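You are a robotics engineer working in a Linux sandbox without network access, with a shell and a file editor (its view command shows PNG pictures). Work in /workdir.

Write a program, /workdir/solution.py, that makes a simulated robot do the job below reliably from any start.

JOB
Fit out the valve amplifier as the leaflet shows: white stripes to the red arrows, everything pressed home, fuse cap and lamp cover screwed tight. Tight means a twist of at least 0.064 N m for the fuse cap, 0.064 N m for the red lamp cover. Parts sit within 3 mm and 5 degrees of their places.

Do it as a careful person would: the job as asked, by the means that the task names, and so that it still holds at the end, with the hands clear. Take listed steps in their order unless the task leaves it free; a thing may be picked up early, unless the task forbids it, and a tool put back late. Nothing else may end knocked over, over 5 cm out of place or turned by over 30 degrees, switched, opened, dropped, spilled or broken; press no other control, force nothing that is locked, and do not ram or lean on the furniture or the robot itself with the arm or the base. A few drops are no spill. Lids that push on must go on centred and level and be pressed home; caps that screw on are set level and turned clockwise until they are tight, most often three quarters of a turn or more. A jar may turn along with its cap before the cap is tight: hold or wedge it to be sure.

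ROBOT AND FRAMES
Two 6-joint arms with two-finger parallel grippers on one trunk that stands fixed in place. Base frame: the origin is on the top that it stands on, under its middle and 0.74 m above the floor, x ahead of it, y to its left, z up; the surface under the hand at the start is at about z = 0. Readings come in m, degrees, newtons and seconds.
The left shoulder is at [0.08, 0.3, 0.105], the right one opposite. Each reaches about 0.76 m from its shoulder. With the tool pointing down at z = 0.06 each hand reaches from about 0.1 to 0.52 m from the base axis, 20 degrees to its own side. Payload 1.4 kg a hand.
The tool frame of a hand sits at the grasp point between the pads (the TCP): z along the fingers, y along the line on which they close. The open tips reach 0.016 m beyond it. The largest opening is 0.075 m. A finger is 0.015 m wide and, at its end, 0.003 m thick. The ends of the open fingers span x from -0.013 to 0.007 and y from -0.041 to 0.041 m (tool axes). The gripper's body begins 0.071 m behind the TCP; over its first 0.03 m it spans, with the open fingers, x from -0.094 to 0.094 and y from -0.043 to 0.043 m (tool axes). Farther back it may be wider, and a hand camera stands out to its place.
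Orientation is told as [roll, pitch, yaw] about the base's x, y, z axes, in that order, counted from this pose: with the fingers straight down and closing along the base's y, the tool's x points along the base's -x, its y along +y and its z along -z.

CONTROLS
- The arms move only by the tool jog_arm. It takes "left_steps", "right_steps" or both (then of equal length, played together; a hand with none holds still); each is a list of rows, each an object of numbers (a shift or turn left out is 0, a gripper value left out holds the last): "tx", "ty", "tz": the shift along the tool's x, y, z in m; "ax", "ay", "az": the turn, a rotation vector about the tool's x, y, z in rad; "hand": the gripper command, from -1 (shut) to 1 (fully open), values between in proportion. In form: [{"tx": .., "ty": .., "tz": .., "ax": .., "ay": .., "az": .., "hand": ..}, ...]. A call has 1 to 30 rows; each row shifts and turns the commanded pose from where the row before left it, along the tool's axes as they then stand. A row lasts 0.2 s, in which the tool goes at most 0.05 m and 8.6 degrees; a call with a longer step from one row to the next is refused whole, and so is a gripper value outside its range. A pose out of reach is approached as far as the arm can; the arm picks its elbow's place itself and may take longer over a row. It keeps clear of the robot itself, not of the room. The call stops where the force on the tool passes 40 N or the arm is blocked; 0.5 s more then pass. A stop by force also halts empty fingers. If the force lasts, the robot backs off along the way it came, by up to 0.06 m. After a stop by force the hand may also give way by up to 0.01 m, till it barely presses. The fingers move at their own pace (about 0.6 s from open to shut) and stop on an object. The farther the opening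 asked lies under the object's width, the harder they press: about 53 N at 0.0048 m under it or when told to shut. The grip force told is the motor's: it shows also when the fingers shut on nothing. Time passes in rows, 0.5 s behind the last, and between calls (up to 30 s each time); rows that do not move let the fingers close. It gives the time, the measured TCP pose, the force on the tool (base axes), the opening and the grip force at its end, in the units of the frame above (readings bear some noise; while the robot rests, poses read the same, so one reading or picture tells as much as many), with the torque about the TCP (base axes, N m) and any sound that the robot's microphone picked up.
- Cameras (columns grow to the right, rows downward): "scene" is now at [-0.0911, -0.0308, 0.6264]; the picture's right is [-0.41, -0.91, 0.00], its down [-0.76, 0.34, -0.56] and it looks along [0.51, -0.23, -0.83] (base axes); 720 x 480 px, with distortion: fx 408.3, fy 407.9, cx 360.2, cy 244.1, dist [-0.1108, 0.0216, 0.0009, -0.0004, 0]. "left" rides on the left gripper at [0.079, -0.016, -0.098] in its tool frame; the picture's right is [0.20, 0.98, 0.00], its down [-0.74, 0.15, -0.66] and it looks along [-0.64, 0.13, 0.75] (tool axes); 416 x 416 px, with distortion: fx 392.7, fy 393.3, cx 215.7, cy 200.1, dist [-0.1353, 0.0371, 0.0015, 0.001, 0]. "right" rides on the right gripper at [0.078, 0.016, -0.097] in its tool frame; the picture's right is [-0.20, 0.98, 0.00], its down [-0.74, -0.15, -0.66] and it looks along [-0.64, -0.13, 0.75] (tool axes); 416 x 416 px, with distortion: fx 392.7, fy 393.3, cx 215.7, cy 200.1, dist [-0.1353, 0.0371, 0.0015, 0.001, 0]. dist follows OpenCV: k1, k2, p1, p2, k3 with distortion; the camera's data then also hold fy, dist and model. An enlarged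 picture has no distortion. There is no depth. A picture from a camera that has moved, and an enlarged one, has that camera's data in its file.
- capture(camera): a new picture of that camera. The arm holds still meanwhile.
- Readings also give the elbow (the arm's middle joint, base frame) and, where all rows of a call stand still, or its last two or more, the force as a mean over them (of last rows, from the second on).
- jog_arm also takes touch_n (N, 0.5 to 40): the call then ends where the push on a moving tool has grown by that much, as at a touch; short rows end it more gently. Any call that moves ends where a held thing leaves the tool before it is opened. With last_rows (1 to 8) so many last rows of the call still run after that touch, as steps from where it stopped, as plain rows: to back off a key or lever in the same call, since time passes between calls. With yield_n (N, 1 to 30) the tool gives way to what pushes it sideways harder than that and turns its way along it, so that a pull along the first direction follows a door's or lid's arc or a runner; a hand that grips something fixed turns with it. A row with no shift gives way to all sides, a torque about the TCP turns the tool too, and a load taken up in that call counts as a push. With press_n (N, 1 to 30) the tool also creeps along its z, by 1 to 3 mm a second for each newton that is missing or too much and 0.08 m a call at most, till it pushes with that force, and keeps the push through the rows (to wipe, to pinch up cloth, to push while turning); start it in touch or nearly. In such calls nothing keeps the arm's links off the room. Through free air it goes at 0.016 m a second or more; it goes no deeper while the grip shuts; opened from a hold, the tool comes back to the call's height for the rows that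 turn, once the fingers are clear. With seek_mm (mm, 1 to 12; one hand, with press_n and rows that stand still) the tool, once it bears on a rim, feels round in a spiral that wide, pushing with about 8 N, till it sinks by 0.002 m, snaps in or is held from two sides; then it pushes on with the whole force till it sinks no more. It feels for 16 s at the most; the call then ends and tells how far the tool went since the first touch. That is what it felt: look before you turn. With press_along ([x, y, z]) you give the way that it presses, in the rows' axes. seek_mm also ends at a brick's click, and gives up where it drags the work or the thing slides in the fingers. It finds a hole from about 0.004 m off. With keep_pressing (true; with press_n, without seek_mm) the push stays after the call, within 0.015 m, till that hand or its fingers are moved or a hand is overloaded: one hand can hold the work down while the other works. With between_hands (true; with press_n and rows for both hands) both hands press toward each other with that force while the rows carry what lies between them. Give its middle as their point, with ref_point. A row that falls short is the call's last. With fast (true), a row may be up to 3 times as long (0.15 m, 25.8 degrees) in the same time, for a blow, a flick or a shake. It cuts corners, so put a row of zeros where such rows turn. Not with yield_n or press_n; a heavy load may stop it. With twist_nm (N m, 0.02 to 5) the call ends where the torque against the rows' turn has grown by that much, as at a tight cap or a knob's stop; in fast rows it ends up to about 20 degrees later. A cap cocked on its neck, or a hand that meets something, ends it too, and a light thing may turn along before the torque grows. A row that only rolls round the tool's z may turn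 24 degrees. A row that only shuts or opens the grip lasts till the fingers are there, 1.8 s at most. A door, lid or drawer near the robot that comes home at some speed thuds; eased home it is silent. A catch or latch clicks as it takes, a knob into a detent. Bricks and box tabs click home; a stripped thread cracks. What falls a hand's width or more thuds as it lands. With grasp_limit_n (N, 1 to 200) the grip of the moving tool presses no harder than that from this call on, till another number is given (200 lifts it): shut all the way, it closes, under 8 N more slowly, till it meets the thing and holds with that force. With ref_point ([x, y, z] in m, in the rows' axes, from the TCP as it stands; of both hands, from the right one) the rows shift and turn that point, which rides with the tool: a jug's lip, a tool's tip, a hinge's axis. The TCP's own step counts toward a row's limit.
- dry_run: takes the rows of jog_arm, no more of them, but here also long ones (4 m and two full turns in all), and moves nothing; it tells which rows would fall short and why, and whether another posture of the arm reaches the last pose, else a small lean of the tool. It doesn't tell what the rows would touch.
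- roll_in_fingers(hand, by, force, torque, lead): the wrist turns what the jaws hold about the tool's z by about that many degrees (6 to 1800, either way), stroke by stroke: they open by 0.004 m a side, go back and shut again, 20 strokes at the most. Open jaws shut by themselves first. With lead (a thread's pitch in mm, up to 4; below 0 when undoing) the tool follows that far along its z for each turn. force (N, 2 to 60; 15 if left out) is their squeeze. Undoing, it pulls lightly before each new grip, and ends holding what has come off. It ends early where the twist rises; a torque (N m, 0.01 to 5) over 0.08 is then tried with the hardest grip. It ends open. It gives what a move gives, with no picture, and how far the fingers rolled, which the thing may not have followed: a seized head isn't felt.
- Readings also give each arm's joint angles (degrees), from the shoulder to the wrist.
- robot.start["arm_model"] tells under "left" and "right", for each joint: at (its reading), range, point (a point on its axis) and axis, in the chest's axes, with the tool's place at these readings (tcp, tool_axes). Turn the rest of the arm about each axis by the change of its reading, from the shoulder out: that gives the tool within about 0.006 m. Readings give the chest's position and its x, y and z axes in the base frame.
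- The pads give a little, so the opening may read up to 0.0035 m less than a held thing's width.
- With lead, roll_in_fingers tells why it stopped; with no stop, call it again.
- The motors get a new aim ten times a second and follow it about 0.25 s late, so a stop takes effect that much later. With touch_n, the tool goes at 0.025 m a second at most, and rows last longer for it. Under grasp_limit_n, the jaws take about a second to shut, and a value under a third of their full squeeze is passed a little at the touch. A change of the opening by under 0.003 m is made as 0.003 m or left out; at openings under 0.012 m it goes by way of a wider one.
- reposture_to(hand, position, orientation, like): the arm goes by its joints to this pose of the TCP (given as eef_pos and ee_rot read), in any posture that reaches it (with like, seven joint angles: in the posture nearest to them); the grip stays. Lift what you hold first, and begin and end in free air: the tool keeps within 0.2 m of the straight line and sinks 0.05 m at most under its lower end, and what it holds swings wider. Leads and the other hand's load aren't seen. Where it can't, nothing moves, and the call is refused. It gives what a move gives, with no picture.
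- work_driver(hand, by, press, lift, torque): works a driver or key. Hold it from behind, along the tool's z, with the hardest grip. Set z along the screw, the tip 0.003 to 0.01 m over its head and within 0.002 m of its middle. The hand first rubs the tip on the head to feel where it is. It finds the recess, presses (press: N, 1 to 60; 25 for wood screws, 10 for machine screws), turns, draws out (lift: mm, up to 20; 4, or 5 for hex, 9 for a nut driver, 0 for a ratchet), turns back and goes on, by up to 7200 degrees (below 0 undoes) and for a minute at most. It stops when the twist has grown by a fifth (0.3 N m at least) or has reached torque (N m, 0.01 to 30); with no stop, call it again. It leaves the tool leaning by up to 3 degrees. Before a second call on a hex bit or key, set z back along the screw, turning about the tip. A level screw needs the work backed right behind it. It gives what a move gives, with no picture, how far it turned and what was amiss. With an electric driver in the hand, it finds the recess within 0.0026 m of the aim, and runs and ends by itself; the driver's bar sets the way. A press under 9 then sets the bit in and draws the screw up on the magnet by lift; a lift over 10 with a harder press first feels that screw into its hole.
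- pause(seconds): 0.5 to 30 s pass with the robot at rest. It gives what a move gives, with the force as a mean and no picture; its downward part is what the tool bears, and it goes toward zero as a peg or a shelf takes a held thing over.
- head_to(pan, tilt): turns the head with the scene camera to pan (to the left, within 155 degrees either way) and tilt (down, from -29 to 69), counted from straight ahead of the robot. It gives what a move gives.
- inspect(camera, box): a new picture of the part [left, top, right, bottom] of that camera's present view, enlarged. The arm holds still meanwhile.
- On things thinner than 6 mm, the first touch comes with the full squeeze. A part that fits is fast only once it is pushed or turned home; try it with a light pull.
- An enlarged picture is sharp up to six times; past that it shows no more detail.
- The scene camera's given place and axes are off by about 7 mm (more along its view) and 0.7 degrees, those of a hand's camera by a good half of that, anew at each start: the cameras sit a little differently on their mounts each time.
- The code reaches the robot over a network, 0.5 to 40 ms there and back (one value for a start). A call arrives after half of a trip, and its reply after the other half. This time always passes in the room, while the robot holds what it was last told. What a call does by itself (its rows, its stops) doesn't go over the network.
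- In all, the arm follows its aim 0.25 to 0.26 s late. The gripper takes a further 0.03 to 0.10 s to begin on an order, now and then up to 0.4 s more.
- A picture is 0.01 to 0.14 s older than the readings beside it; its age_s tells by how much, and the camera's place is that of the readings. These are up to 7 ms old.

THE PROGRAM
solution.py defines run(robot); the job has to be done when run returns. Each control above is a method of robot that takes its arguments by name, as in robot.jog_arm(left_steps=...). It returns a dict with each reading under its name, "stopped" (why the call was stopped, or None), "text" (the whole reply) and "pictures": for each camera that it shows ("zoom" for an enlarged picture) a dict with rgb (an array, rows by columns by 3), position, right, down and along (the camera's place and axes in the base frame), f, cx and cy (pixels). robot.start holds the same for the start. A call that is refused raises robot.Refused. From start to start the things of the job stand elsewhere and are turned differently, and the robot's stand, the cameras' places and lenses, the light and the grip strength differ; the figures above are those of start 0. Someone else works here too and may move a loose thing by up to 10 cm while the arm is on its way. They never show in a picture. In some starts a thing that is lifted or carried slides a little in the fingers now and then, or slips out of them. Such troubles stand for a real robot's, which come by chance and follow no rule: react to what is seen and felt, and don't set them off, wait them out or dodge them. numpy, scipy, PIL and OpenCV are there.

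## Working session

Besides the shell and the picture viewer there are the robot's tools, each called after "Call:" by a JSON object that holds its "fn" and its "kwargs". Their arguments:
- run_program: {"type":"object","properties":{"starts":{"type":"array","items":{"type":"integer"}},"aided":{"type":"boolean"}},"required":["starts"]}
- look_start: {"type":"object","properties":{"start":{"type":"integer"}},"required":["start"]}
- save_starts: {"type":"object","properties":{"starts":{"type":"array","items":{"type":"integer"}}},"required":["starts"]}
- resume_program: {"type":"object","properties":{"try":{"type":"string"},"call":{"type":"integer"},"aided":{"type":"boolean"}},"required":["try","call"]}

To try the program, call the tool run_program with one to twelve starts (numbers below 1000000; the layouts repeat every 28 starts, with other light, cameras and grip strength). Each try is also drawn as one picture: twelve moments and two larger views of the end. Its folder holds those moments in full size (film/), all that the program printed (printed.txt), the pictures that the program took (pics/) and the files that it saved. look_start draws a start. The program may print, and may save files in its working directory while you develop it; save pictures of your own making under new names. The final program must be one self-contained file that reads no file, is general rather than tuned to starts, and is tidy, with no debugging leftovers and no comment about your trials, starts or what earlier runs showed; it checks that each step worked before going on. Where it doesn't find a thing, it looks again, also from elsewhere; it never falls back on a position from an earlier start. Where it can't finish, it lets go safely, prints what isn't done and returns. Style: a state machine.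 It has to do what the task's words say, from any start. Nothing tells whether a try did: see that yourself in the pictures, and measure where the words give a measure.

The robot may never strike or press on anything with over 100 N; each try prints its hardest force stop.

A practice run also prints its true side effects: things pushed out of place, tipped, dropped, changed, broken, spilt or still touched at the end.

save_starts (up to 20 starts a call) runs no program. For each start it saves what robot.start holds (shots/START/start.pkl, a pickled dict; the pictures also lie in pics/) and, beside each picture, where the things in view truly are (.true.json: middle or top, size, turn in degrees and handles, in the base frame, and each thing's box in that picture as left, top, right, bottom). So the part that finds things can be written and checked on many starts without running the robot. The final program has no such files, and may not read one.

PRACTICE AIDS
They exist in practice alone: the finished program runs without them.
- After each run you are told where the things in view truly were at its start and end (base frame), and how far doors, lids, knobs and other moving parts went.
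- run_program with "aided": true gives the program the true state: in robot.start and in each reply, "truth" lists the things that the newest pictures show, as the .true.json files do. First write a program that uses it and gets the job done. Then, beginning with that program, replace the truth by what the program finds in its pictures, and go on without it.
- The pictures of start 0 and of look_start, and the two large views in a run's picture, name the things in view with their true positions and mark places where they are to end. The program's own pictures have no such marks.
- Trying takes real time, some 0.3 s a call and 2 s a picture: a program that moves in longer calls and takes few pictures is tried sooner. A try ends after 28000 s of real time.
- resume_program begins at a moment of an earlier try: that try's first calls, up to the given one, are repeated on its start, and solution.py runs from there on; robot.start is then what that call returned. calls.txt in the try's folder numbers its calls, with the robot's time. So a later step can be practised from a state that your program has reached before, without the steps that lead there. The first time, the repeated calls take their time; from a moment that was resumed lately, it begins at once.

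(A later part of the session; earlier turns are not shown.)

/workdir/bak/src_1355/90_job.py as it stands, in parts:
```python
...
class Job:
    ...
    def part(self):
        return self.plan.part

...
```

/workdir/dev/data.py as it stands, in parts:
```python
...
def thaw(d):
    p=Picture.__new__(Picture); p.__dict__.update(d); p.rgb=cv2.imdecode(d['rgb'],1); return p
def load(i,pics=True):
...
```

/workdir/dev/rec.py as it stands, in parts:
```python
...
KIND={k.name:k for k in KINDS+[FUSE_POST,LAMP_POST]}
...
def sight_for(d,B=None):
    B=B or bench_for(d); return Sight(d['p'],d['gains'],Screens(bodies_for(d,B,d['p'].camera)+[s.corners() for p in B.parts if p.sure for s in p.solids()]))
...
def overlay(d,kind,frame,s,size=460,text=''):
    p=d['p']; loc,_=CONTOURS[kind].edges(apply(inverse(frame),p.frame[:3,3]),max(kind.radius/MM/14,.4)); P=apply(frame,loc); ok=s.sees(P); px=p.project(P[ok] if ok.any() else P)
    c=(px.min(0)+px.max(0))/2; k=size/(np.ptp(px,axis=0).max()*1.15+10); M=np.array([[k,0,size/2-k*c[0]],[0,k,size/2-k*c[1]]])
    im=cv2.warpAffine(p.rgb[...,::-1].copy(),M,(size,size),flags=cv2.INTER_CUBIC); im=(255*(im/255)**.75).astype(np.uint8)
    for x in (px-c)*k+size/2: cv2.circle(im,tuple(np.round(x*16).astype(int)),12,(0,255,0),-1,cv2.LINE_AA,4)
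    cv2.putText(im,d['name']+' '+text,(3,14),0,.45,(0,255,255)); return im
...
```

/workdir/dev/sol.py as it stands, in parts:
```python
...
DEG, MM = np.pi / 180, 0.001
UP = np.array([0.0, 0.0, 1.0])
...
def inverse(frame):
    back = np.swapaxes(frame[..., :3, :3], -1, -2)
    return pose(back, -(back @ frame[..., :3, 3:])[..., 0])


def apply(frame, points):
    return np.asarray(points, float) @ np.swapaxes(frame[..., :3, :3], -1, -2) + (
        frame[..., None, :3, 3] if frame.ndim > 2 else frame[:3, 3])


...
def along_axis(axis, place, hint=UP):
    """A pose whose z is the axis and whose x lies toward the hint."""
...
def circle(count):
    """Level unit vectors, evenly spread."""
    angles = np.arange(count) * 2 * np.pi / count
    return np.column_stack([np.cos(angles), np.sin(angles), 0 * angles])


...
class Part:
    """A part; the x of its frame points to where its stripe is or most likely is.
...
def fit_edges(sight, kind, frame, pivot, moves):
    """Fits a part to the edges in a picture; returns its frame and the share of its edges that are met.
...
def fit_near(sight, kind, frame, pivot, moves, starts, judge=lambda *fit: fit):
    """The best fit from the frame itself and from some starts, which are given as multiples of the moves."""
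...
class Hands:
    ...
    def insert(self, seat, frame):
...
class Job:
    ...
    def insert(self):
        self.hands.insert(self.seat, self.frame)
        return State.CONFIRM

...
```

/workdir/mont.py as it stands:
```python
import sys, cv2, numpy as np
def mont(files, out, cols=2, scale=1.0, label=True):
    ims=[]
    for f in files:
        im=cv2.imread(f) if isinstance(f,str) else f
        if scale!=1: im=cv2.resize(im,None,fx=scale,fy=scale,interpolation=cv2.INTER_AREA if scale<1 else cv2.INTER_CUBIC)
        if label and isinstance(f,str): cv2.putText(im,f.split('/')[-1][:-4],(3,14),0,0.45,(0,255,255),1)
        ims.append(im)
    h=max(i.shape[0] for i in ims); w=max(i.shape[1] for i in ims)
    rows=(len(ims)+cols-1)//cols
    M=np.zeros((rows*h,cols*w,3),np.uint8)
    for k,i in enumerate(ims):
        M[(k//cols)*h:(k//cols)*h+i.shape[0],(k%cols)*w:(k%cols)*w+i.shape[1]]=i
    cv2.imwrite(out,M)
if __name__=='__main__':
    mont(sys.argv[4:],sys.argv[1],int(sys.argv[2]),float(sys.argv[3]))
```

View /tmp/a.png

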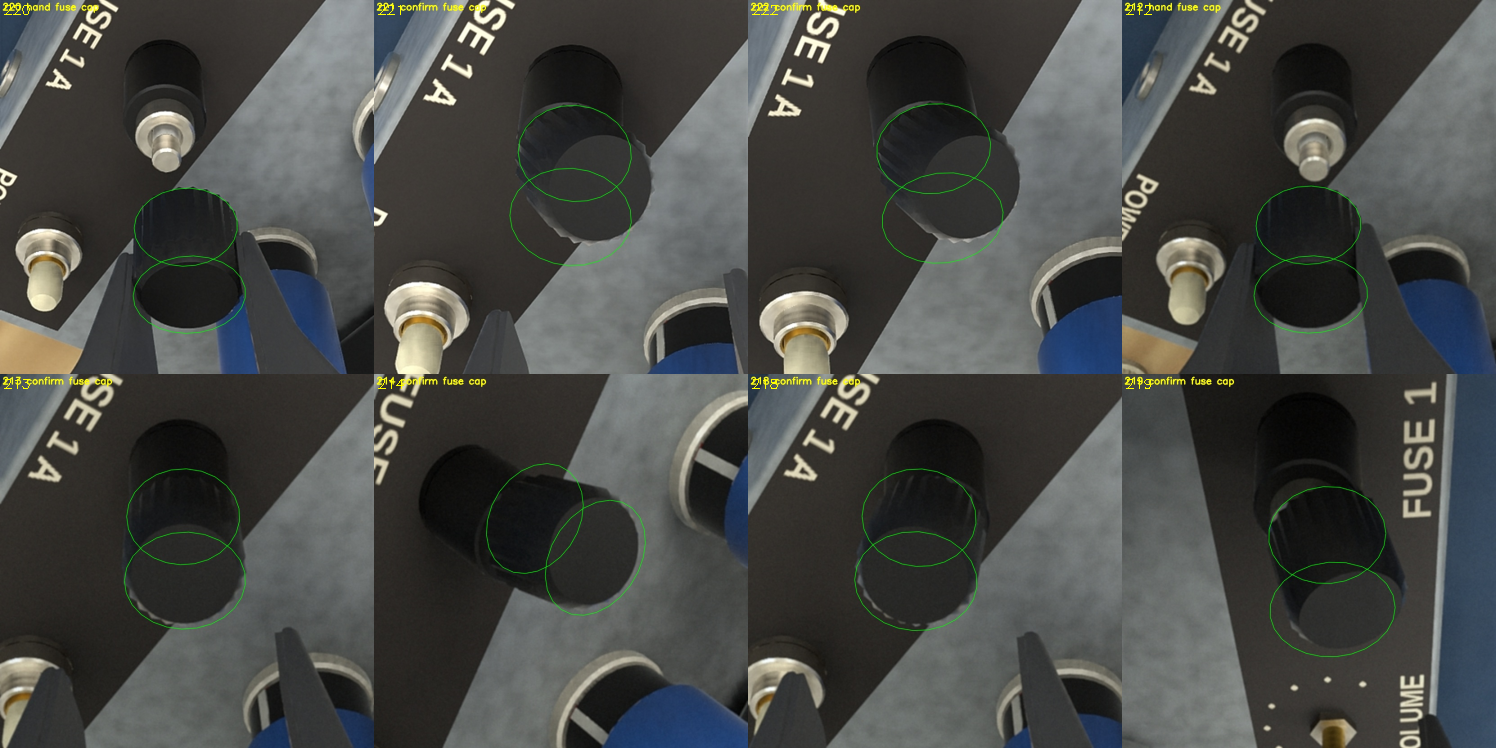

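```bash
cd /workdir; cat dev/data.py | head -40; cat > /tmp/w/t7.py <<'E'
import sys; sys.path.insert(0,'/workdir/dev')
from rec import *
def fit_tipped(sight, part):
    kind, ways = part.kind, circle(8)
    upright = along_axis(UP, part.middle - kind.length / 2 * UP)
    moves = np.diag([0.002, 0.002, 0.0015, 5 * DEG, 5 * DEG, 0])
    starts = np.hstack([1.5 * ways + 0.8 * UP, 4.6 * np.cross(UP, ways)])
    frame, _ = fit_near(sight, kind, upright, part.middle, moves, starts)
    return fit_edges(sight, kind, frame, part.middle, moves)
want={'040_start37':[270,271,288,293,294,295,296,297,298,299,272,273,281,282],'040_start31':[221,222,223,224,216],'040_start50':[213,214,215,218,219,210]}
ims=[]
for run,ns in want.items():
  for n in ns:
    d=pickle.load(open(f'/workdir/runs/{run}/m/{n:03d}.pkl','rb')); d['p']=thaw(d['pic']); d['name']=f'{run[-2:]}#{n}'
    K=KIND[d['kind']]; s=sight_for(d); p=Part(K,d['prior'].copy()); t=time.time()
    f,m=fit_tipped(s,p); q=Part(K,f)
    print(d['name'],K.name,'q %.2f'%m,'tilt %.0f'%(np.arccos(f[2,2])/DEG),'axis',np.round(f[:2,2],2),'mid',np.round(apply(inverse(d['chassis']),q.middle)*1000,1),'%.1fs'%(time.time()-t), d['truth'] and np.round(apply(inverse(d['chassis']),d['truth'][0])*1000,1))
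    ims.append(overlay(d,K,f,s,280,'%.2f'%m))
mont(ims,'/tmp/a.png',5)
E
rm -f /tmp/a.png; python3 /tmp/w/t7.py
```

```text
import sys,glob,pickle,time,warnings; sys.path.insert(0,'/workdir/dev'); sys.path.insert(0,'/workdir'); warnings.simplefilter('ignore')
from sol import *
from mont import mont
np.set_printoptions(precision=1,suppress=True,linewidth=200)
def thaw(d):
    p=Picture.__new__(Picture); p.__dict__.update(d); p.rgb=cv2.imdecode(d['rgb'],1); return p
def load(i,pics=True):
    f=[f for n in (14,15,16,17) for f in glob.glob(f'/workdir/runs/0{n}_start{i}/rec.pkl')][-1]
    D=pickle.load(open(f,'rb')); T={}
    for r in D['rec']:
        if pics: r['p']=thaw(r['pic'])
        for t in r['truth']:
            if 'centre' in t and not any(u['name']==t['name'] and np.linalg.norm(np.subtract(u['centre'],t['centre']))<.01 for u in T.values()): T[len(T)]=t
    D['truth']=list(T.values()); D['chassis']=D['rec'][-1]['chassis']; D['start']=pickle.load(open(f'/workdir/shots/{i}/start.pkl','rb'))
    return D
def true_chassis(D):
    t=[t for t in D['truth'] if t['name']=='amplifier chassis']
    if t: return flat_pose(*t[0]['centre'][:2],(t[0]['yaw']+90)*DEG)@pose(place=(-.0045,.002,0))
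    return flat_pose(.3405,-.278,0)
def truths(D):
    G=D['chassis']@inverse(true_chassis(D)); out=[]
    for t in D['truth']:
        t=dict(t); t['c']=apply(G,t['centre']); t['y']=t.get('yaw',0)*DEG+heading(G[:3,0]); out.append(t)
    return out
def draw(im,p,pts,col=(0,255,0),closed=True,k=1):
    px=p.project(pts)
    if px.min()>-3000: cv2.polylines(im,[np.round((px*k+(k-1)/2)*16).astype(np.int32)],closed,col,1,cv2.LINE_AA,4)
def bgr(p,k=1): return cv2.resize(p.rgb[...,::-1].copy(),None,fx=k,fy=k,interpolation=cv2.INTER_CUBIC)
def bodies_for(r,bench,cam,fx=True):
    b=[s.corners() for s in bench.fixtures()] if fx else [s.corners() for s in bench.fixtures()[:10]]
    for S in SIDES:
        if S!=cam: b+=[s.corners() for s in arm_solids(S,r['joints'][S])]
        b+=finger_corners(tool_pose(S,r['joints'][S]),r['width'][S])
    return b
def recalibrate(D,tiles=True):
    C=Calibration(D['start']); c=D['chassis']; C.place_chassis(c[0,3],c[1,3],heading(c[:3,0])); C.forget('chassis',1.0,0); i=C.at['chassis']; C.covariance[i,i]=np.square([.002,.002,.003])
    R=[r for r in D['rec'] if r['p'].camera=='scene']
    if tiles:
        for r in R:
            if r['tag']=='wide': C.head_moved()
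37#270 cream knob q 0.73 tilt 23 axis [ 0.1 -0.4] mid [  78.9 -386.3    8.5] 0.2s None
37#271 cream knob q 0.84 tilt 22 axis [ 0.1 -0.4] mid [  78.5 -384.9    9.1] 0.2s None
37#288 cream knob q 0.77 tilt 24 axis [ 0.1 -0.4] mid [  76.5 -383.8    9.4] 0.2s None
37#293 cream knob q 0.80 tilt 23 axis [ 0.1 -0.4] mid [  77.5 -383.8    8.4] 0.2s None
37#294 cream knob q 0.82 tilt 22 axis [ 0.1 -0.4] mid [  78.1 -385.1    7.8] 0.2s None
37#295 cream knob q 0.75 tilt 24 axis [ 0.1 -0.4] mid [  77.  -384.2    9.5] 0.2s None
37#296 cream knob q 0.73 tilt 23 axis [ 0.1 -0.4] mid [  78.  -384.     9.6] 0.2s None
37#297 cream knob q 0.87 tilt 22 axis [ 0.1 -0.3] mid [  77.4 -382.2    8.5] 0.2s None
37#298 cream knob q 0.74 tilt 23 axis [ 0.1 -0.4] mid [  77.8 -384.2    8.7] 0.2s None
37#299 cream knob q 0.69 tilt 23 axis [ 0.1 -0.4] mid [  77.4 -384.7   10.9] 0.2s None
37#272 cream knob q 0.66 tilt 2 axis [-0.  0.] mid [ 134.7 -414.3    6.2] 0.2s None
37#273 cream knob q 0.85 tilt 1 axis [0. 0.] mid [ 135.1 -414.5    5. ] 0.2s None
37#281 cream knob q 0.70 tilt 3 axis [-0.  0.] mid [-194.4  -42.5    9.5] 0.2s None
37#282 cream knob q 0.82 tilt 0 axis [ 0. -0.] mid [-194.6  -40.6    9.6] 0.2s None
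31#221 fuse cap q 0.69 tilt 27 axis [0.1 0.5] mid [-62.4 -82.4  87.3] 0.2s [-62.5 -81.   87. ]
31#222 fuse cap q 0.68 tilt 27 axis [0.1 0.5] mid [-62.  -83.3  86.3] 0.2s [-62.5 -81.   87. ]
31#223 fuse cap q 0.25 tilt 26 axis [-0.3 -0.3] mid [ -55.8 -169.3   65.7] 0.2s [-62.5 -81.   87. ]
31#224 fuse cap q 0.25 tilt 26 axis [-0.4  0.2] mid [-68.5 -74.2  66.9] 0.2s [-62.5 -81.   87. ]
31#216 fuse cap q 0.67 tilt 0 axis [-0.  0.] mid [-156.3   86.8    9. ] 0.2s [-156.5   87.     9. ]
50#213 fuse cap q 0.54 tilt 15 axis [-0.2  0.2] mid [-65.5 -84.2  86.9] 0.2s None
50#214 fuse cap q 0.71 tilt 14 axis [-0.1  0.2] mid [-65.6 -82.8  86.8] 0.2s None
50#215 fuse cap q 0.54 tilt 15 axis [-0.2  0.2] mid [-65.5 -84.1  86.8] 0.2s None
50#218 fuse cap q 0.49 tilt 15 axis [-0.2  0.1] mid [-66.9 -86.   86.7] 0.2s None
50#219 fuse cap q 0.75 tilt 12 axis [-0.2  0.1] mid [-68.4 -83.7  87.4] 0.2s None
50#210 fuse cap q 0.68 tilt 1 axis [-0. -0.] mid [-170.1   99.8    8.8] 0.2s None
```

View /tmp/a.png

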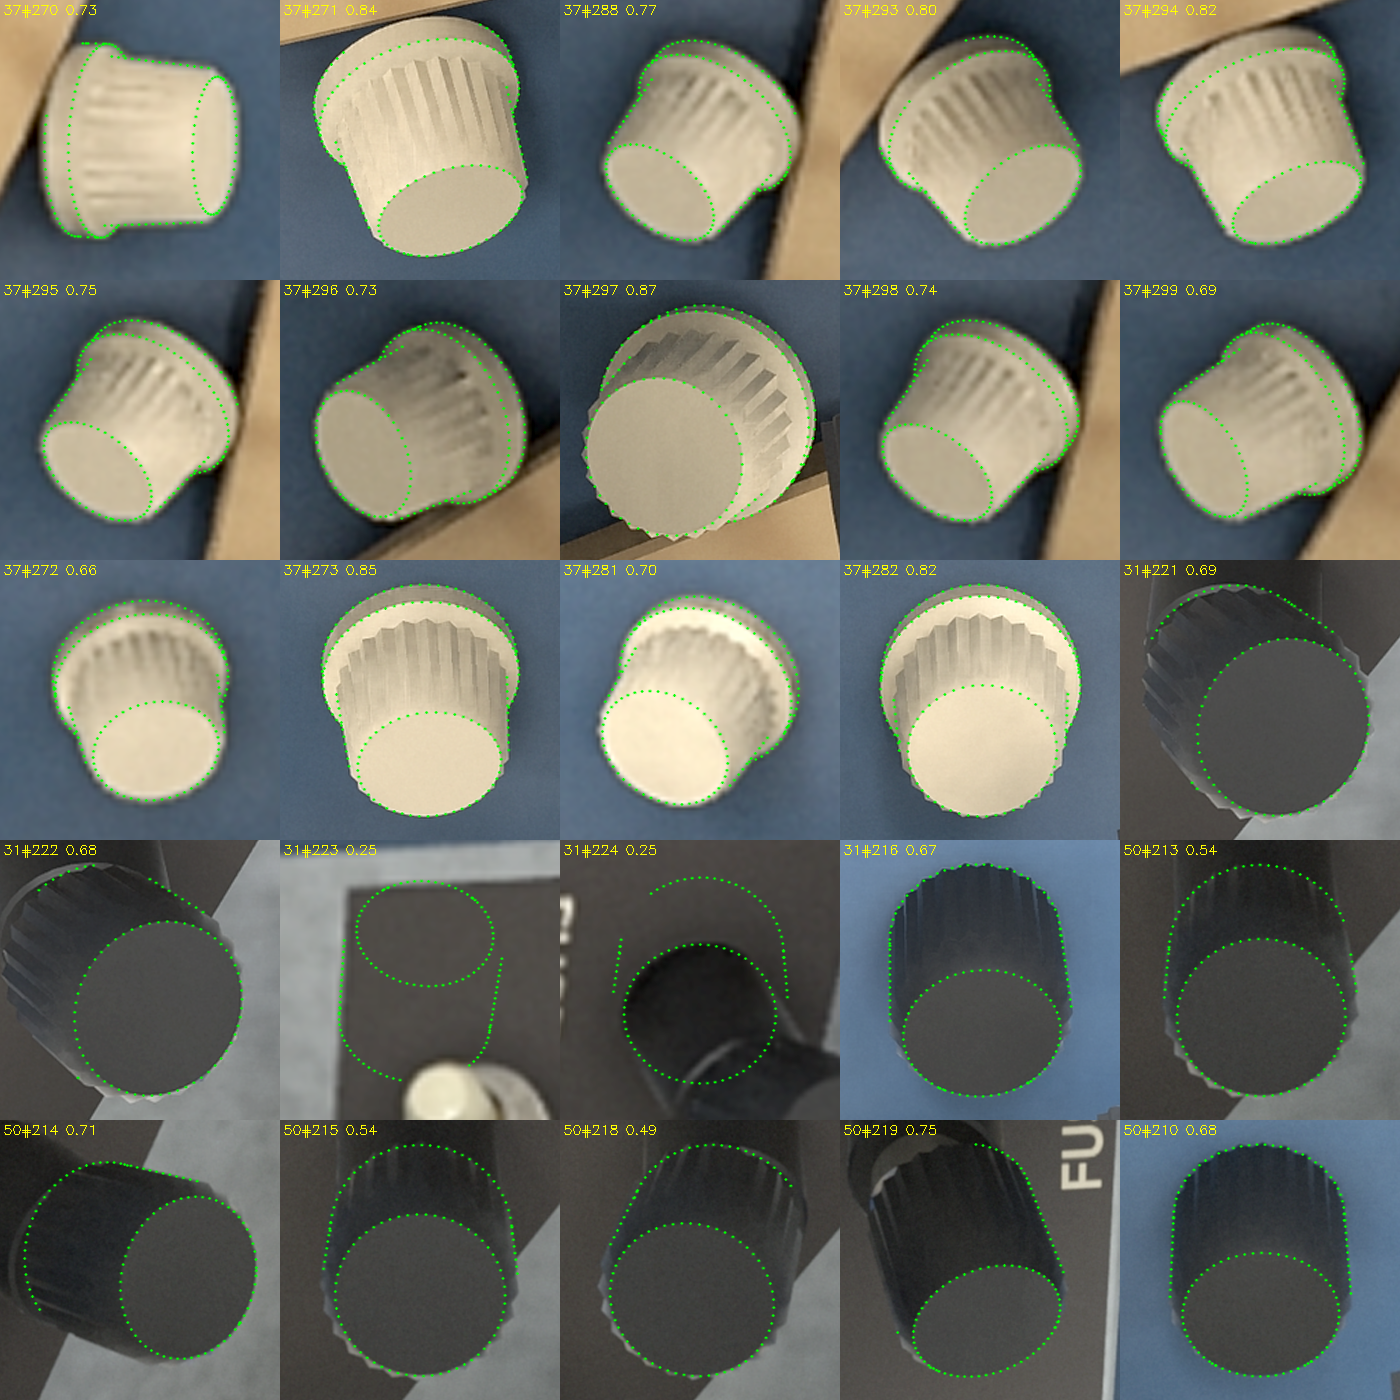

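```bash
cd /workdir; cat src/30_rig.py; grep -h -A1 "out of reach" runs/0{39,40}_start*/log.txt | grep -v "^--" | cut -c1-230
```

```text
# ----------------------------------------------------------------------------
# The robot, moved in true (calibrated) poses
# ----------------------------------------------------------------------------

FULL_OPENING = 0.075
ROW_SECONDS = 0.2
JOINT_LAG, MOST_BEND = 0.2 * DEG, 11 * DEG
STIFFNESS = np.array([85.0, 85.0, 85.0, 12.0, 12.0, 12.0])
ROW_KEYS = ("tx", "ty", "tz", "ax", "ay", "az")
ROW_LIMITS = np.array([0.049, 8.4 * DEG])


def straight_poses(start, end, count):
    """Evenly spaced poses after the start, up to the end."""
    step = step_between(start, end)
    shares = np.arange(1, count + 1)[:, None] / count
    return start @ pose(Rotation.from_rotvec(shares * step[3:]).as_matrix(), shares * step[:3])


def rows_through(poses):
    return [dict(zip(ROW_KEYS, map(float, step))) for step in step_between(np.array(poses[:-1]), np.array(poses[1:]))]


def bent(side, joints, point, force):
    """What the soft arm has to be told, so that in this posture a point of the tool exerts that force."""
    return joints + slopes(lambda posture: apply(tool_pose(side, posture), point), joints)[1].T @ force / STIFFNESS


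class Rig:
    """The arms, the head and the cameras."""

    def __init__(self, robot):
        self.robot, self.reply = robot, robot.start
        self.calibration = Calibration(robot.start)
        self.commanded = {side: read_tool(robot.start, side) for side in SIDES}
        self.lenses = {name: Picture(name, data) for name, data in robot.start["pictures"].items()}
        self.aim = {side: FULL_OPENING for side in SIDES}
        self.stopped, self.heard = set(), ""

    def call(self, control, **arguments):
        try:
            reply = getattr(self.robot, control)(**arguments)
        except self.robot.Refused as refusal:
            raise Trouble(f"{control} was refused: {refusal}") from None
        self.heard += "".join(line for line in reply["text"].splitlines() if line.startswith("heard"))
        if "left_eef_pos" in reply:
            self.reply = reply
            for side in SIDES:
                self.calibration.arm_moved(side, self.read_joints(side))
        return reply

    def read_joints(self, side):
        joints = joints_for(side, read_tool(self.reply, side))
        told = np.array(self.reply[side + "_joint angles"])[[0, 1, 3, 4, 5, 6]] * DEG
        return joints if np.all(abs(joints - told) < 1 * DEG) else told

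    def joints(self, side):
        return self.calibration.true_joints(side, self.read_joints(side))

    def tool(self, side):
        return tool_pose(side, self.joints(side))

    def width(self, side):
        return self.reply[side + "_width"]

    def latches(self):
        """How many more snaps than pops have been heard."""
        return self.heard.count("snap") - self.heard.count("pop")

    def twist(self, side):
        """The torque on the tool about the upright."""
        return self.reply[side + "_ft_torque"][2]

    # Looking

    def turn_head(self, point):
        offset = point - self.lenses["scene"].told[:3, 3]
        tilt = np.arctan2(-offset[2], np.hypot(offset[0], offset[1]))
        self.call("head_to", pan=float(np.clip(heading(offset) / DEG, -150, 150)), tilt=float(np.clip(tilt / DEG, -25, 68)))
        self.calibration.head_moved()
        return self.look("scene")

    def look(self, camera):
        picture = Picture(camera, self.call("capture", camera=camera)["pictures"][camera])
        self.calibration.locate(picture)
        self.lenses[camera] = picture
        return picture

    def lens(self, camera):
        """The camera as it stands now, for telling where things will show."""
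        lens = self.lenses[camera]
        view = Picture.__new__(Picture)
        view.__dict__.update(lens.__dict__)
        if camera != "scene":
            view.told = read_tool(self.reply, camera) @ self.calibration.nominal_mount[camera]
        self.calibration.locate(view)
        return view

    def look_closely(self, camera, points, border=0.01):
        """An enlarged picture of these points, or None if they are out of view."""
        lens, points = self.lens(camera), np.reshape(points, (-1, 3))
        pixels = lens.project(points)
        if pixels.min() < -2000 or not lens.holds(pixels.mean(0), 4):
            return None
        half = (np.ptp(pixels, axis=0) / 2 + border / lens.scale_at(points.mean(0)))
        half = np.maximum(half, lens.size / 12)
        middle = (pixels.min(0) + pixels.max(0)) / 2
        low, high = np.maximum(middle - half, 0), np.minimum(middle + half, lens.size - 1)
        if np.all(high - low > 0.8 * lens.size):
            return self.look(camera)
        reply = self.call("inspect", camera=camera, box=[int(round(v)) for v in (*low, *high)])
        picture = Picture(camera, reply["pictures"]["zoom"])
        self.calibration.locate(picture)
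        return picture

    # Moving

    def jog(self, side, joints, opening=None, **options):
        """Runs through true postures, one for each row. The fingers narrow in the first row or widen in the last."""
        joints = np.reshape(joints, (-1, 6))
        if np.isnan(joints).any():
            raise Trouble("a pose is out of reach")
        anchors = np.unique(np.r_[np.arange(0, len(joints), 5), len(joints) - 1])
        errors = np.array([joints[k] - self.calibration.read_joints(side, joints[k]) for k in anchors])
        errors = np.column_stack([np.interp(np.arange(len(joints)), anchors, column) for column in errors.T])
        poses, limits = [self.commanded[side]], ROW_LIMITS * (3 if options.get("fast") else 1)
        for target in tool_pose(side, np.clip(joints - errors, JOINT_LOW, JOINT_HIGH)):
            sizes = np.linalg.norm(step_between(poses[-1], target).reshape(2, 3), axis=1)
            poses += list(straight_poses(poses[-1], target, 1 + int(max(sizes / limits))))
        rows = rows_through(poses)
        if opening is not None:
            rows[0 if opening < self.aim[side] else -1]["hand"] = self.grip_command(side, opening)
        for first in range(0, len(rows), 30):
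            reply = self.call("jog_arm", **{side + "_steps": rows[first:first + 30]}, **options)
            if reply["stopped"] or "out of reach" in reply["text"]:
                self.commanded[side] = read_tool(reply, side)
                self.stopped.add(side)
                if reply["stopped"]:
                    raise Trouble(f"the {side} arm has stopped: {reply['stopped']}")
                self.relax(side)
                if np.any(np.linalg.norm(step_between(self.commanded[side], poses[-1]).reshape(2, 3), axis=1) > (0.004, 3 * DEG)):
                    raise Astray(f"a pose is out of the {side} arm's reach")
                return
        self.commanded[side] = poses[-1]

    def would_reach(self, side, tool):
        """Whether the robot lets the tool come to a pose, however near to its own body that is."""
        joints = joints_for(side, shifted(tool, 0.002 * unit(arm_root(side) * (1, 1, 0) - tool[:3, 3])))
        if np.isnan(joints).any() or own_arm_gaps(side, joints)[0] > 0.005:
            return True
        way = np.linspace(self.read_joints(side), self.calibration.read_joints(side, joints), 5)[1:]
        return "no clear posture" not in self.call("dry_run", **{side + "_steps": rows_through([self.commanded[side], *tool_pose(side, way)])})["text"]

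    def relax(self, side):
        """After a stop, makes the pose in which the arm stands exactly its commanded one."""
        if side in self.stopped:
            self.stopped.remove(side)
            told, reply = read_tool(self.reply, side), self.reply
            self.call("reposture_to", hand=side, position=reply[side + "_eef_pos"], orientation=reply[side + "_ee_rot"])
            self.commanded[side] = told

    def grip_command(self, side, opening):
        self.aim[side] = float(np.clip(opening, 0, FULL_OPENING))
        return 2 * self.aim[side] / FULL_OPENING - 1

    def set_fingers(self, side, opening, squeeze=200.0):
        if self.call("jog_arm", **{side + "_steps": [{"hand": self.grip_command(side, opening)}]}, grasp_limit_n=squeeze)["stopped"]:
            self.stopped.add(side)
        self.relax(side)

    def glide(self, side, target, speed=0.08, lead=0.0):
        """Moves the tool in a straight line; the lead is added to the joints to make up for their lag."""
        start = self.tool(side)
        step = step_between(start, target)
        count = int(np.ceil(max(np.linalg.norm(step[:3]) / (speed * ROW_SECONDS), np.linalg.norm(step[3:]) / (6 * DEG), 1)))
        self.jog(side, joints_for(side, straight_poses(start, target, count)) + lead)

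    def lead_toward(self, side, target):
        """By how much the joints have to be told past a pose to get there."""
        return JOINT_LAG * np.clip((joints_for(side, target) - self.joints(side)) / JOINT_LAG, -1, 1)

    def push(self, side, point, force):
        """Bends the soft arm so that a point of the tool pushes straight down; returns how high the point then is."""
        told = self.calibration.true_joints(side, joints_for(side, self.commanded[side]))
        goal = bent(side, self.joints(side), point, -UP * force)
        try:
            self.jog(side, told + np.array([0.4, 0.75, 1, 1])[:, None] * (goal - told))
        except Trouble:
            self.relax(side)
        return apply(self.tool(side), point)[2]

    def most_push(self, side, point):
        """The hardest such push under which the wrist does not give too much."""
        joints = self.joints(side)
        return MOST_BEND / abs(bent(side, joints, point, -UP) - joints).max()

    def ease(self, side):
        """Takes the push off the arm."""
        told = self.calibration.true_joints(side, joints_for(side, self.commanded[side]))
        self.jog(side, np.linspace(told, self.joints(side), 3)[1:])


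class Descent:
    """Brings a point of the tool exactly over a place and lowers it from there.

    Friction leaves each joint short of its aim by a steady amount if it always comes from
    the same side, so each approach starts a little higher and learns from the one before.
    """

    def __init__(self, rig, side, point, target):
        self.rig, self.side, self.point, self.target = rig, side, point, target
        run_up = joints_for(side, shifted(target, 0.007 * UP)) - joints_for(side, target)
        self.run_up = np.copysign(np.maximum(abs(run_up), 0.7 * DEG), run_up)
        self.lead = -JOINT_LAG * np.sign(self.run_up)

    def miss(self):
        return apply(self.rig.tool(self.side), self.point) - apply(self.target, self.point)

    def hover_at(self, target, tolerance):
        self.target, goal = target, joints_for(self.side, target)
        for _ in range(4):
            self.rig.jog(self.side, [goal + self.run_up] * 2 + [goal + share * self.run_up + self.lead for share in (0.4, 0)])
            self.lead = np.clip(self.lead + goal - self.rig.joints(self.side), -6 * JOINT_LAG, 6 * JOINT_LAG)
            if np.linalg.norm(self.miss()[:2]) < tolerance:
                return

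    def sink(self, depth, speed=0.02):
        """Goes down by so much; returns how far the point has stayed above that."""
        start, self.target = self.target, shifted(self.target, -depth * UP)
        poses = straight_poses(start, self.target, int(np.ceil(max(abs(depth) / (speed * ROW_SECONDS), 1))))
        self.rig.jog(self.side, joints_for(self.side, poses) + self.lead)
        return self.miss()[2]

    def feel_down(self, rim, level):
        """Lowers the point in short steps past a rim, till it is held up or at the level; returns how high it then is."""
        for stop in np.unique(np.maximum(rim - np.r_[0.004, np.arange(0.009, 0.08, 0.01)], level - 0.001))[::-1]:
            short = self.sink(max(apply(self.target, self.point)[2] - stop, 0), 0.02 if stop > rim - 0.01 else 0.05)
            if short > 0.0028 and self.sink(0.0025) - short > 0.0012:
                break
        return apply(self.rig.tool(self.side), self.point)[2]
2320    ! jog_arm right hand out of reach, approached as far as the arm can: row 2 (row 2: the arm would meet the robot's body; short by 0.003 m and 0.0 degrees)
2320      rows [[48, -59, 160, 29, 130, 30]]
2322    ! jog_arm right hand out of reach, approached as far as the arm can: row 1 (row 1: the arm would meet the robot's body; short by 0.006 m and 0.0 degrees)
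2322      rows [[57, -60, 157, 40, 137, 40]]
 176    ! jog_arm left hand out of reach, approached as far as the arm can: row 2 (row 2: the arm would meet the robot's body; short by 0.003 m and 0.0 degrees)
 176      rows [[91, -36, 152, 32, 107, 25]]
 579    ! jog_arm left hand out of reach, approached as far as the arm can: row 1 (row 1: the arm would meet the robot's body; short by 0.003 m and 1.0 degrees)
 579      rows [[26, -31, 144, 37, 89, -2]]
 242    ! jog_arm left hand out of reach, approached as far as the arm can: row 3 (row 3: the arm would meet the robot's body; short by 0.004 m and 1.0 degrees)
 242      rows [[53, -81, 164, 47, 143, 51], [53, -84, 164, 51, 144, 50], [53, -61, 157, 47, 143, 50], [53, -49, 152, 47, 143, 51]]
1397    ! jog_arm right hand out of reach, approached as far as the arm can: row 3 (row 3: the arm would meet the robot's body; short by 0.009 m and 0.0 degrees)
1397      rows [[44, -60, 162, 26, 127, 25]]
1636    ! jog_arm right hand out of reach, approached as far as the arm can: row 4 (row 4: the arm would meet the robot's body; short by 0.004 m and 0.0 degrees)
1636      rows [[-52, -32, 148, 50, 60, -63], [-53, -30, 152, 45, 60, -65]]
```

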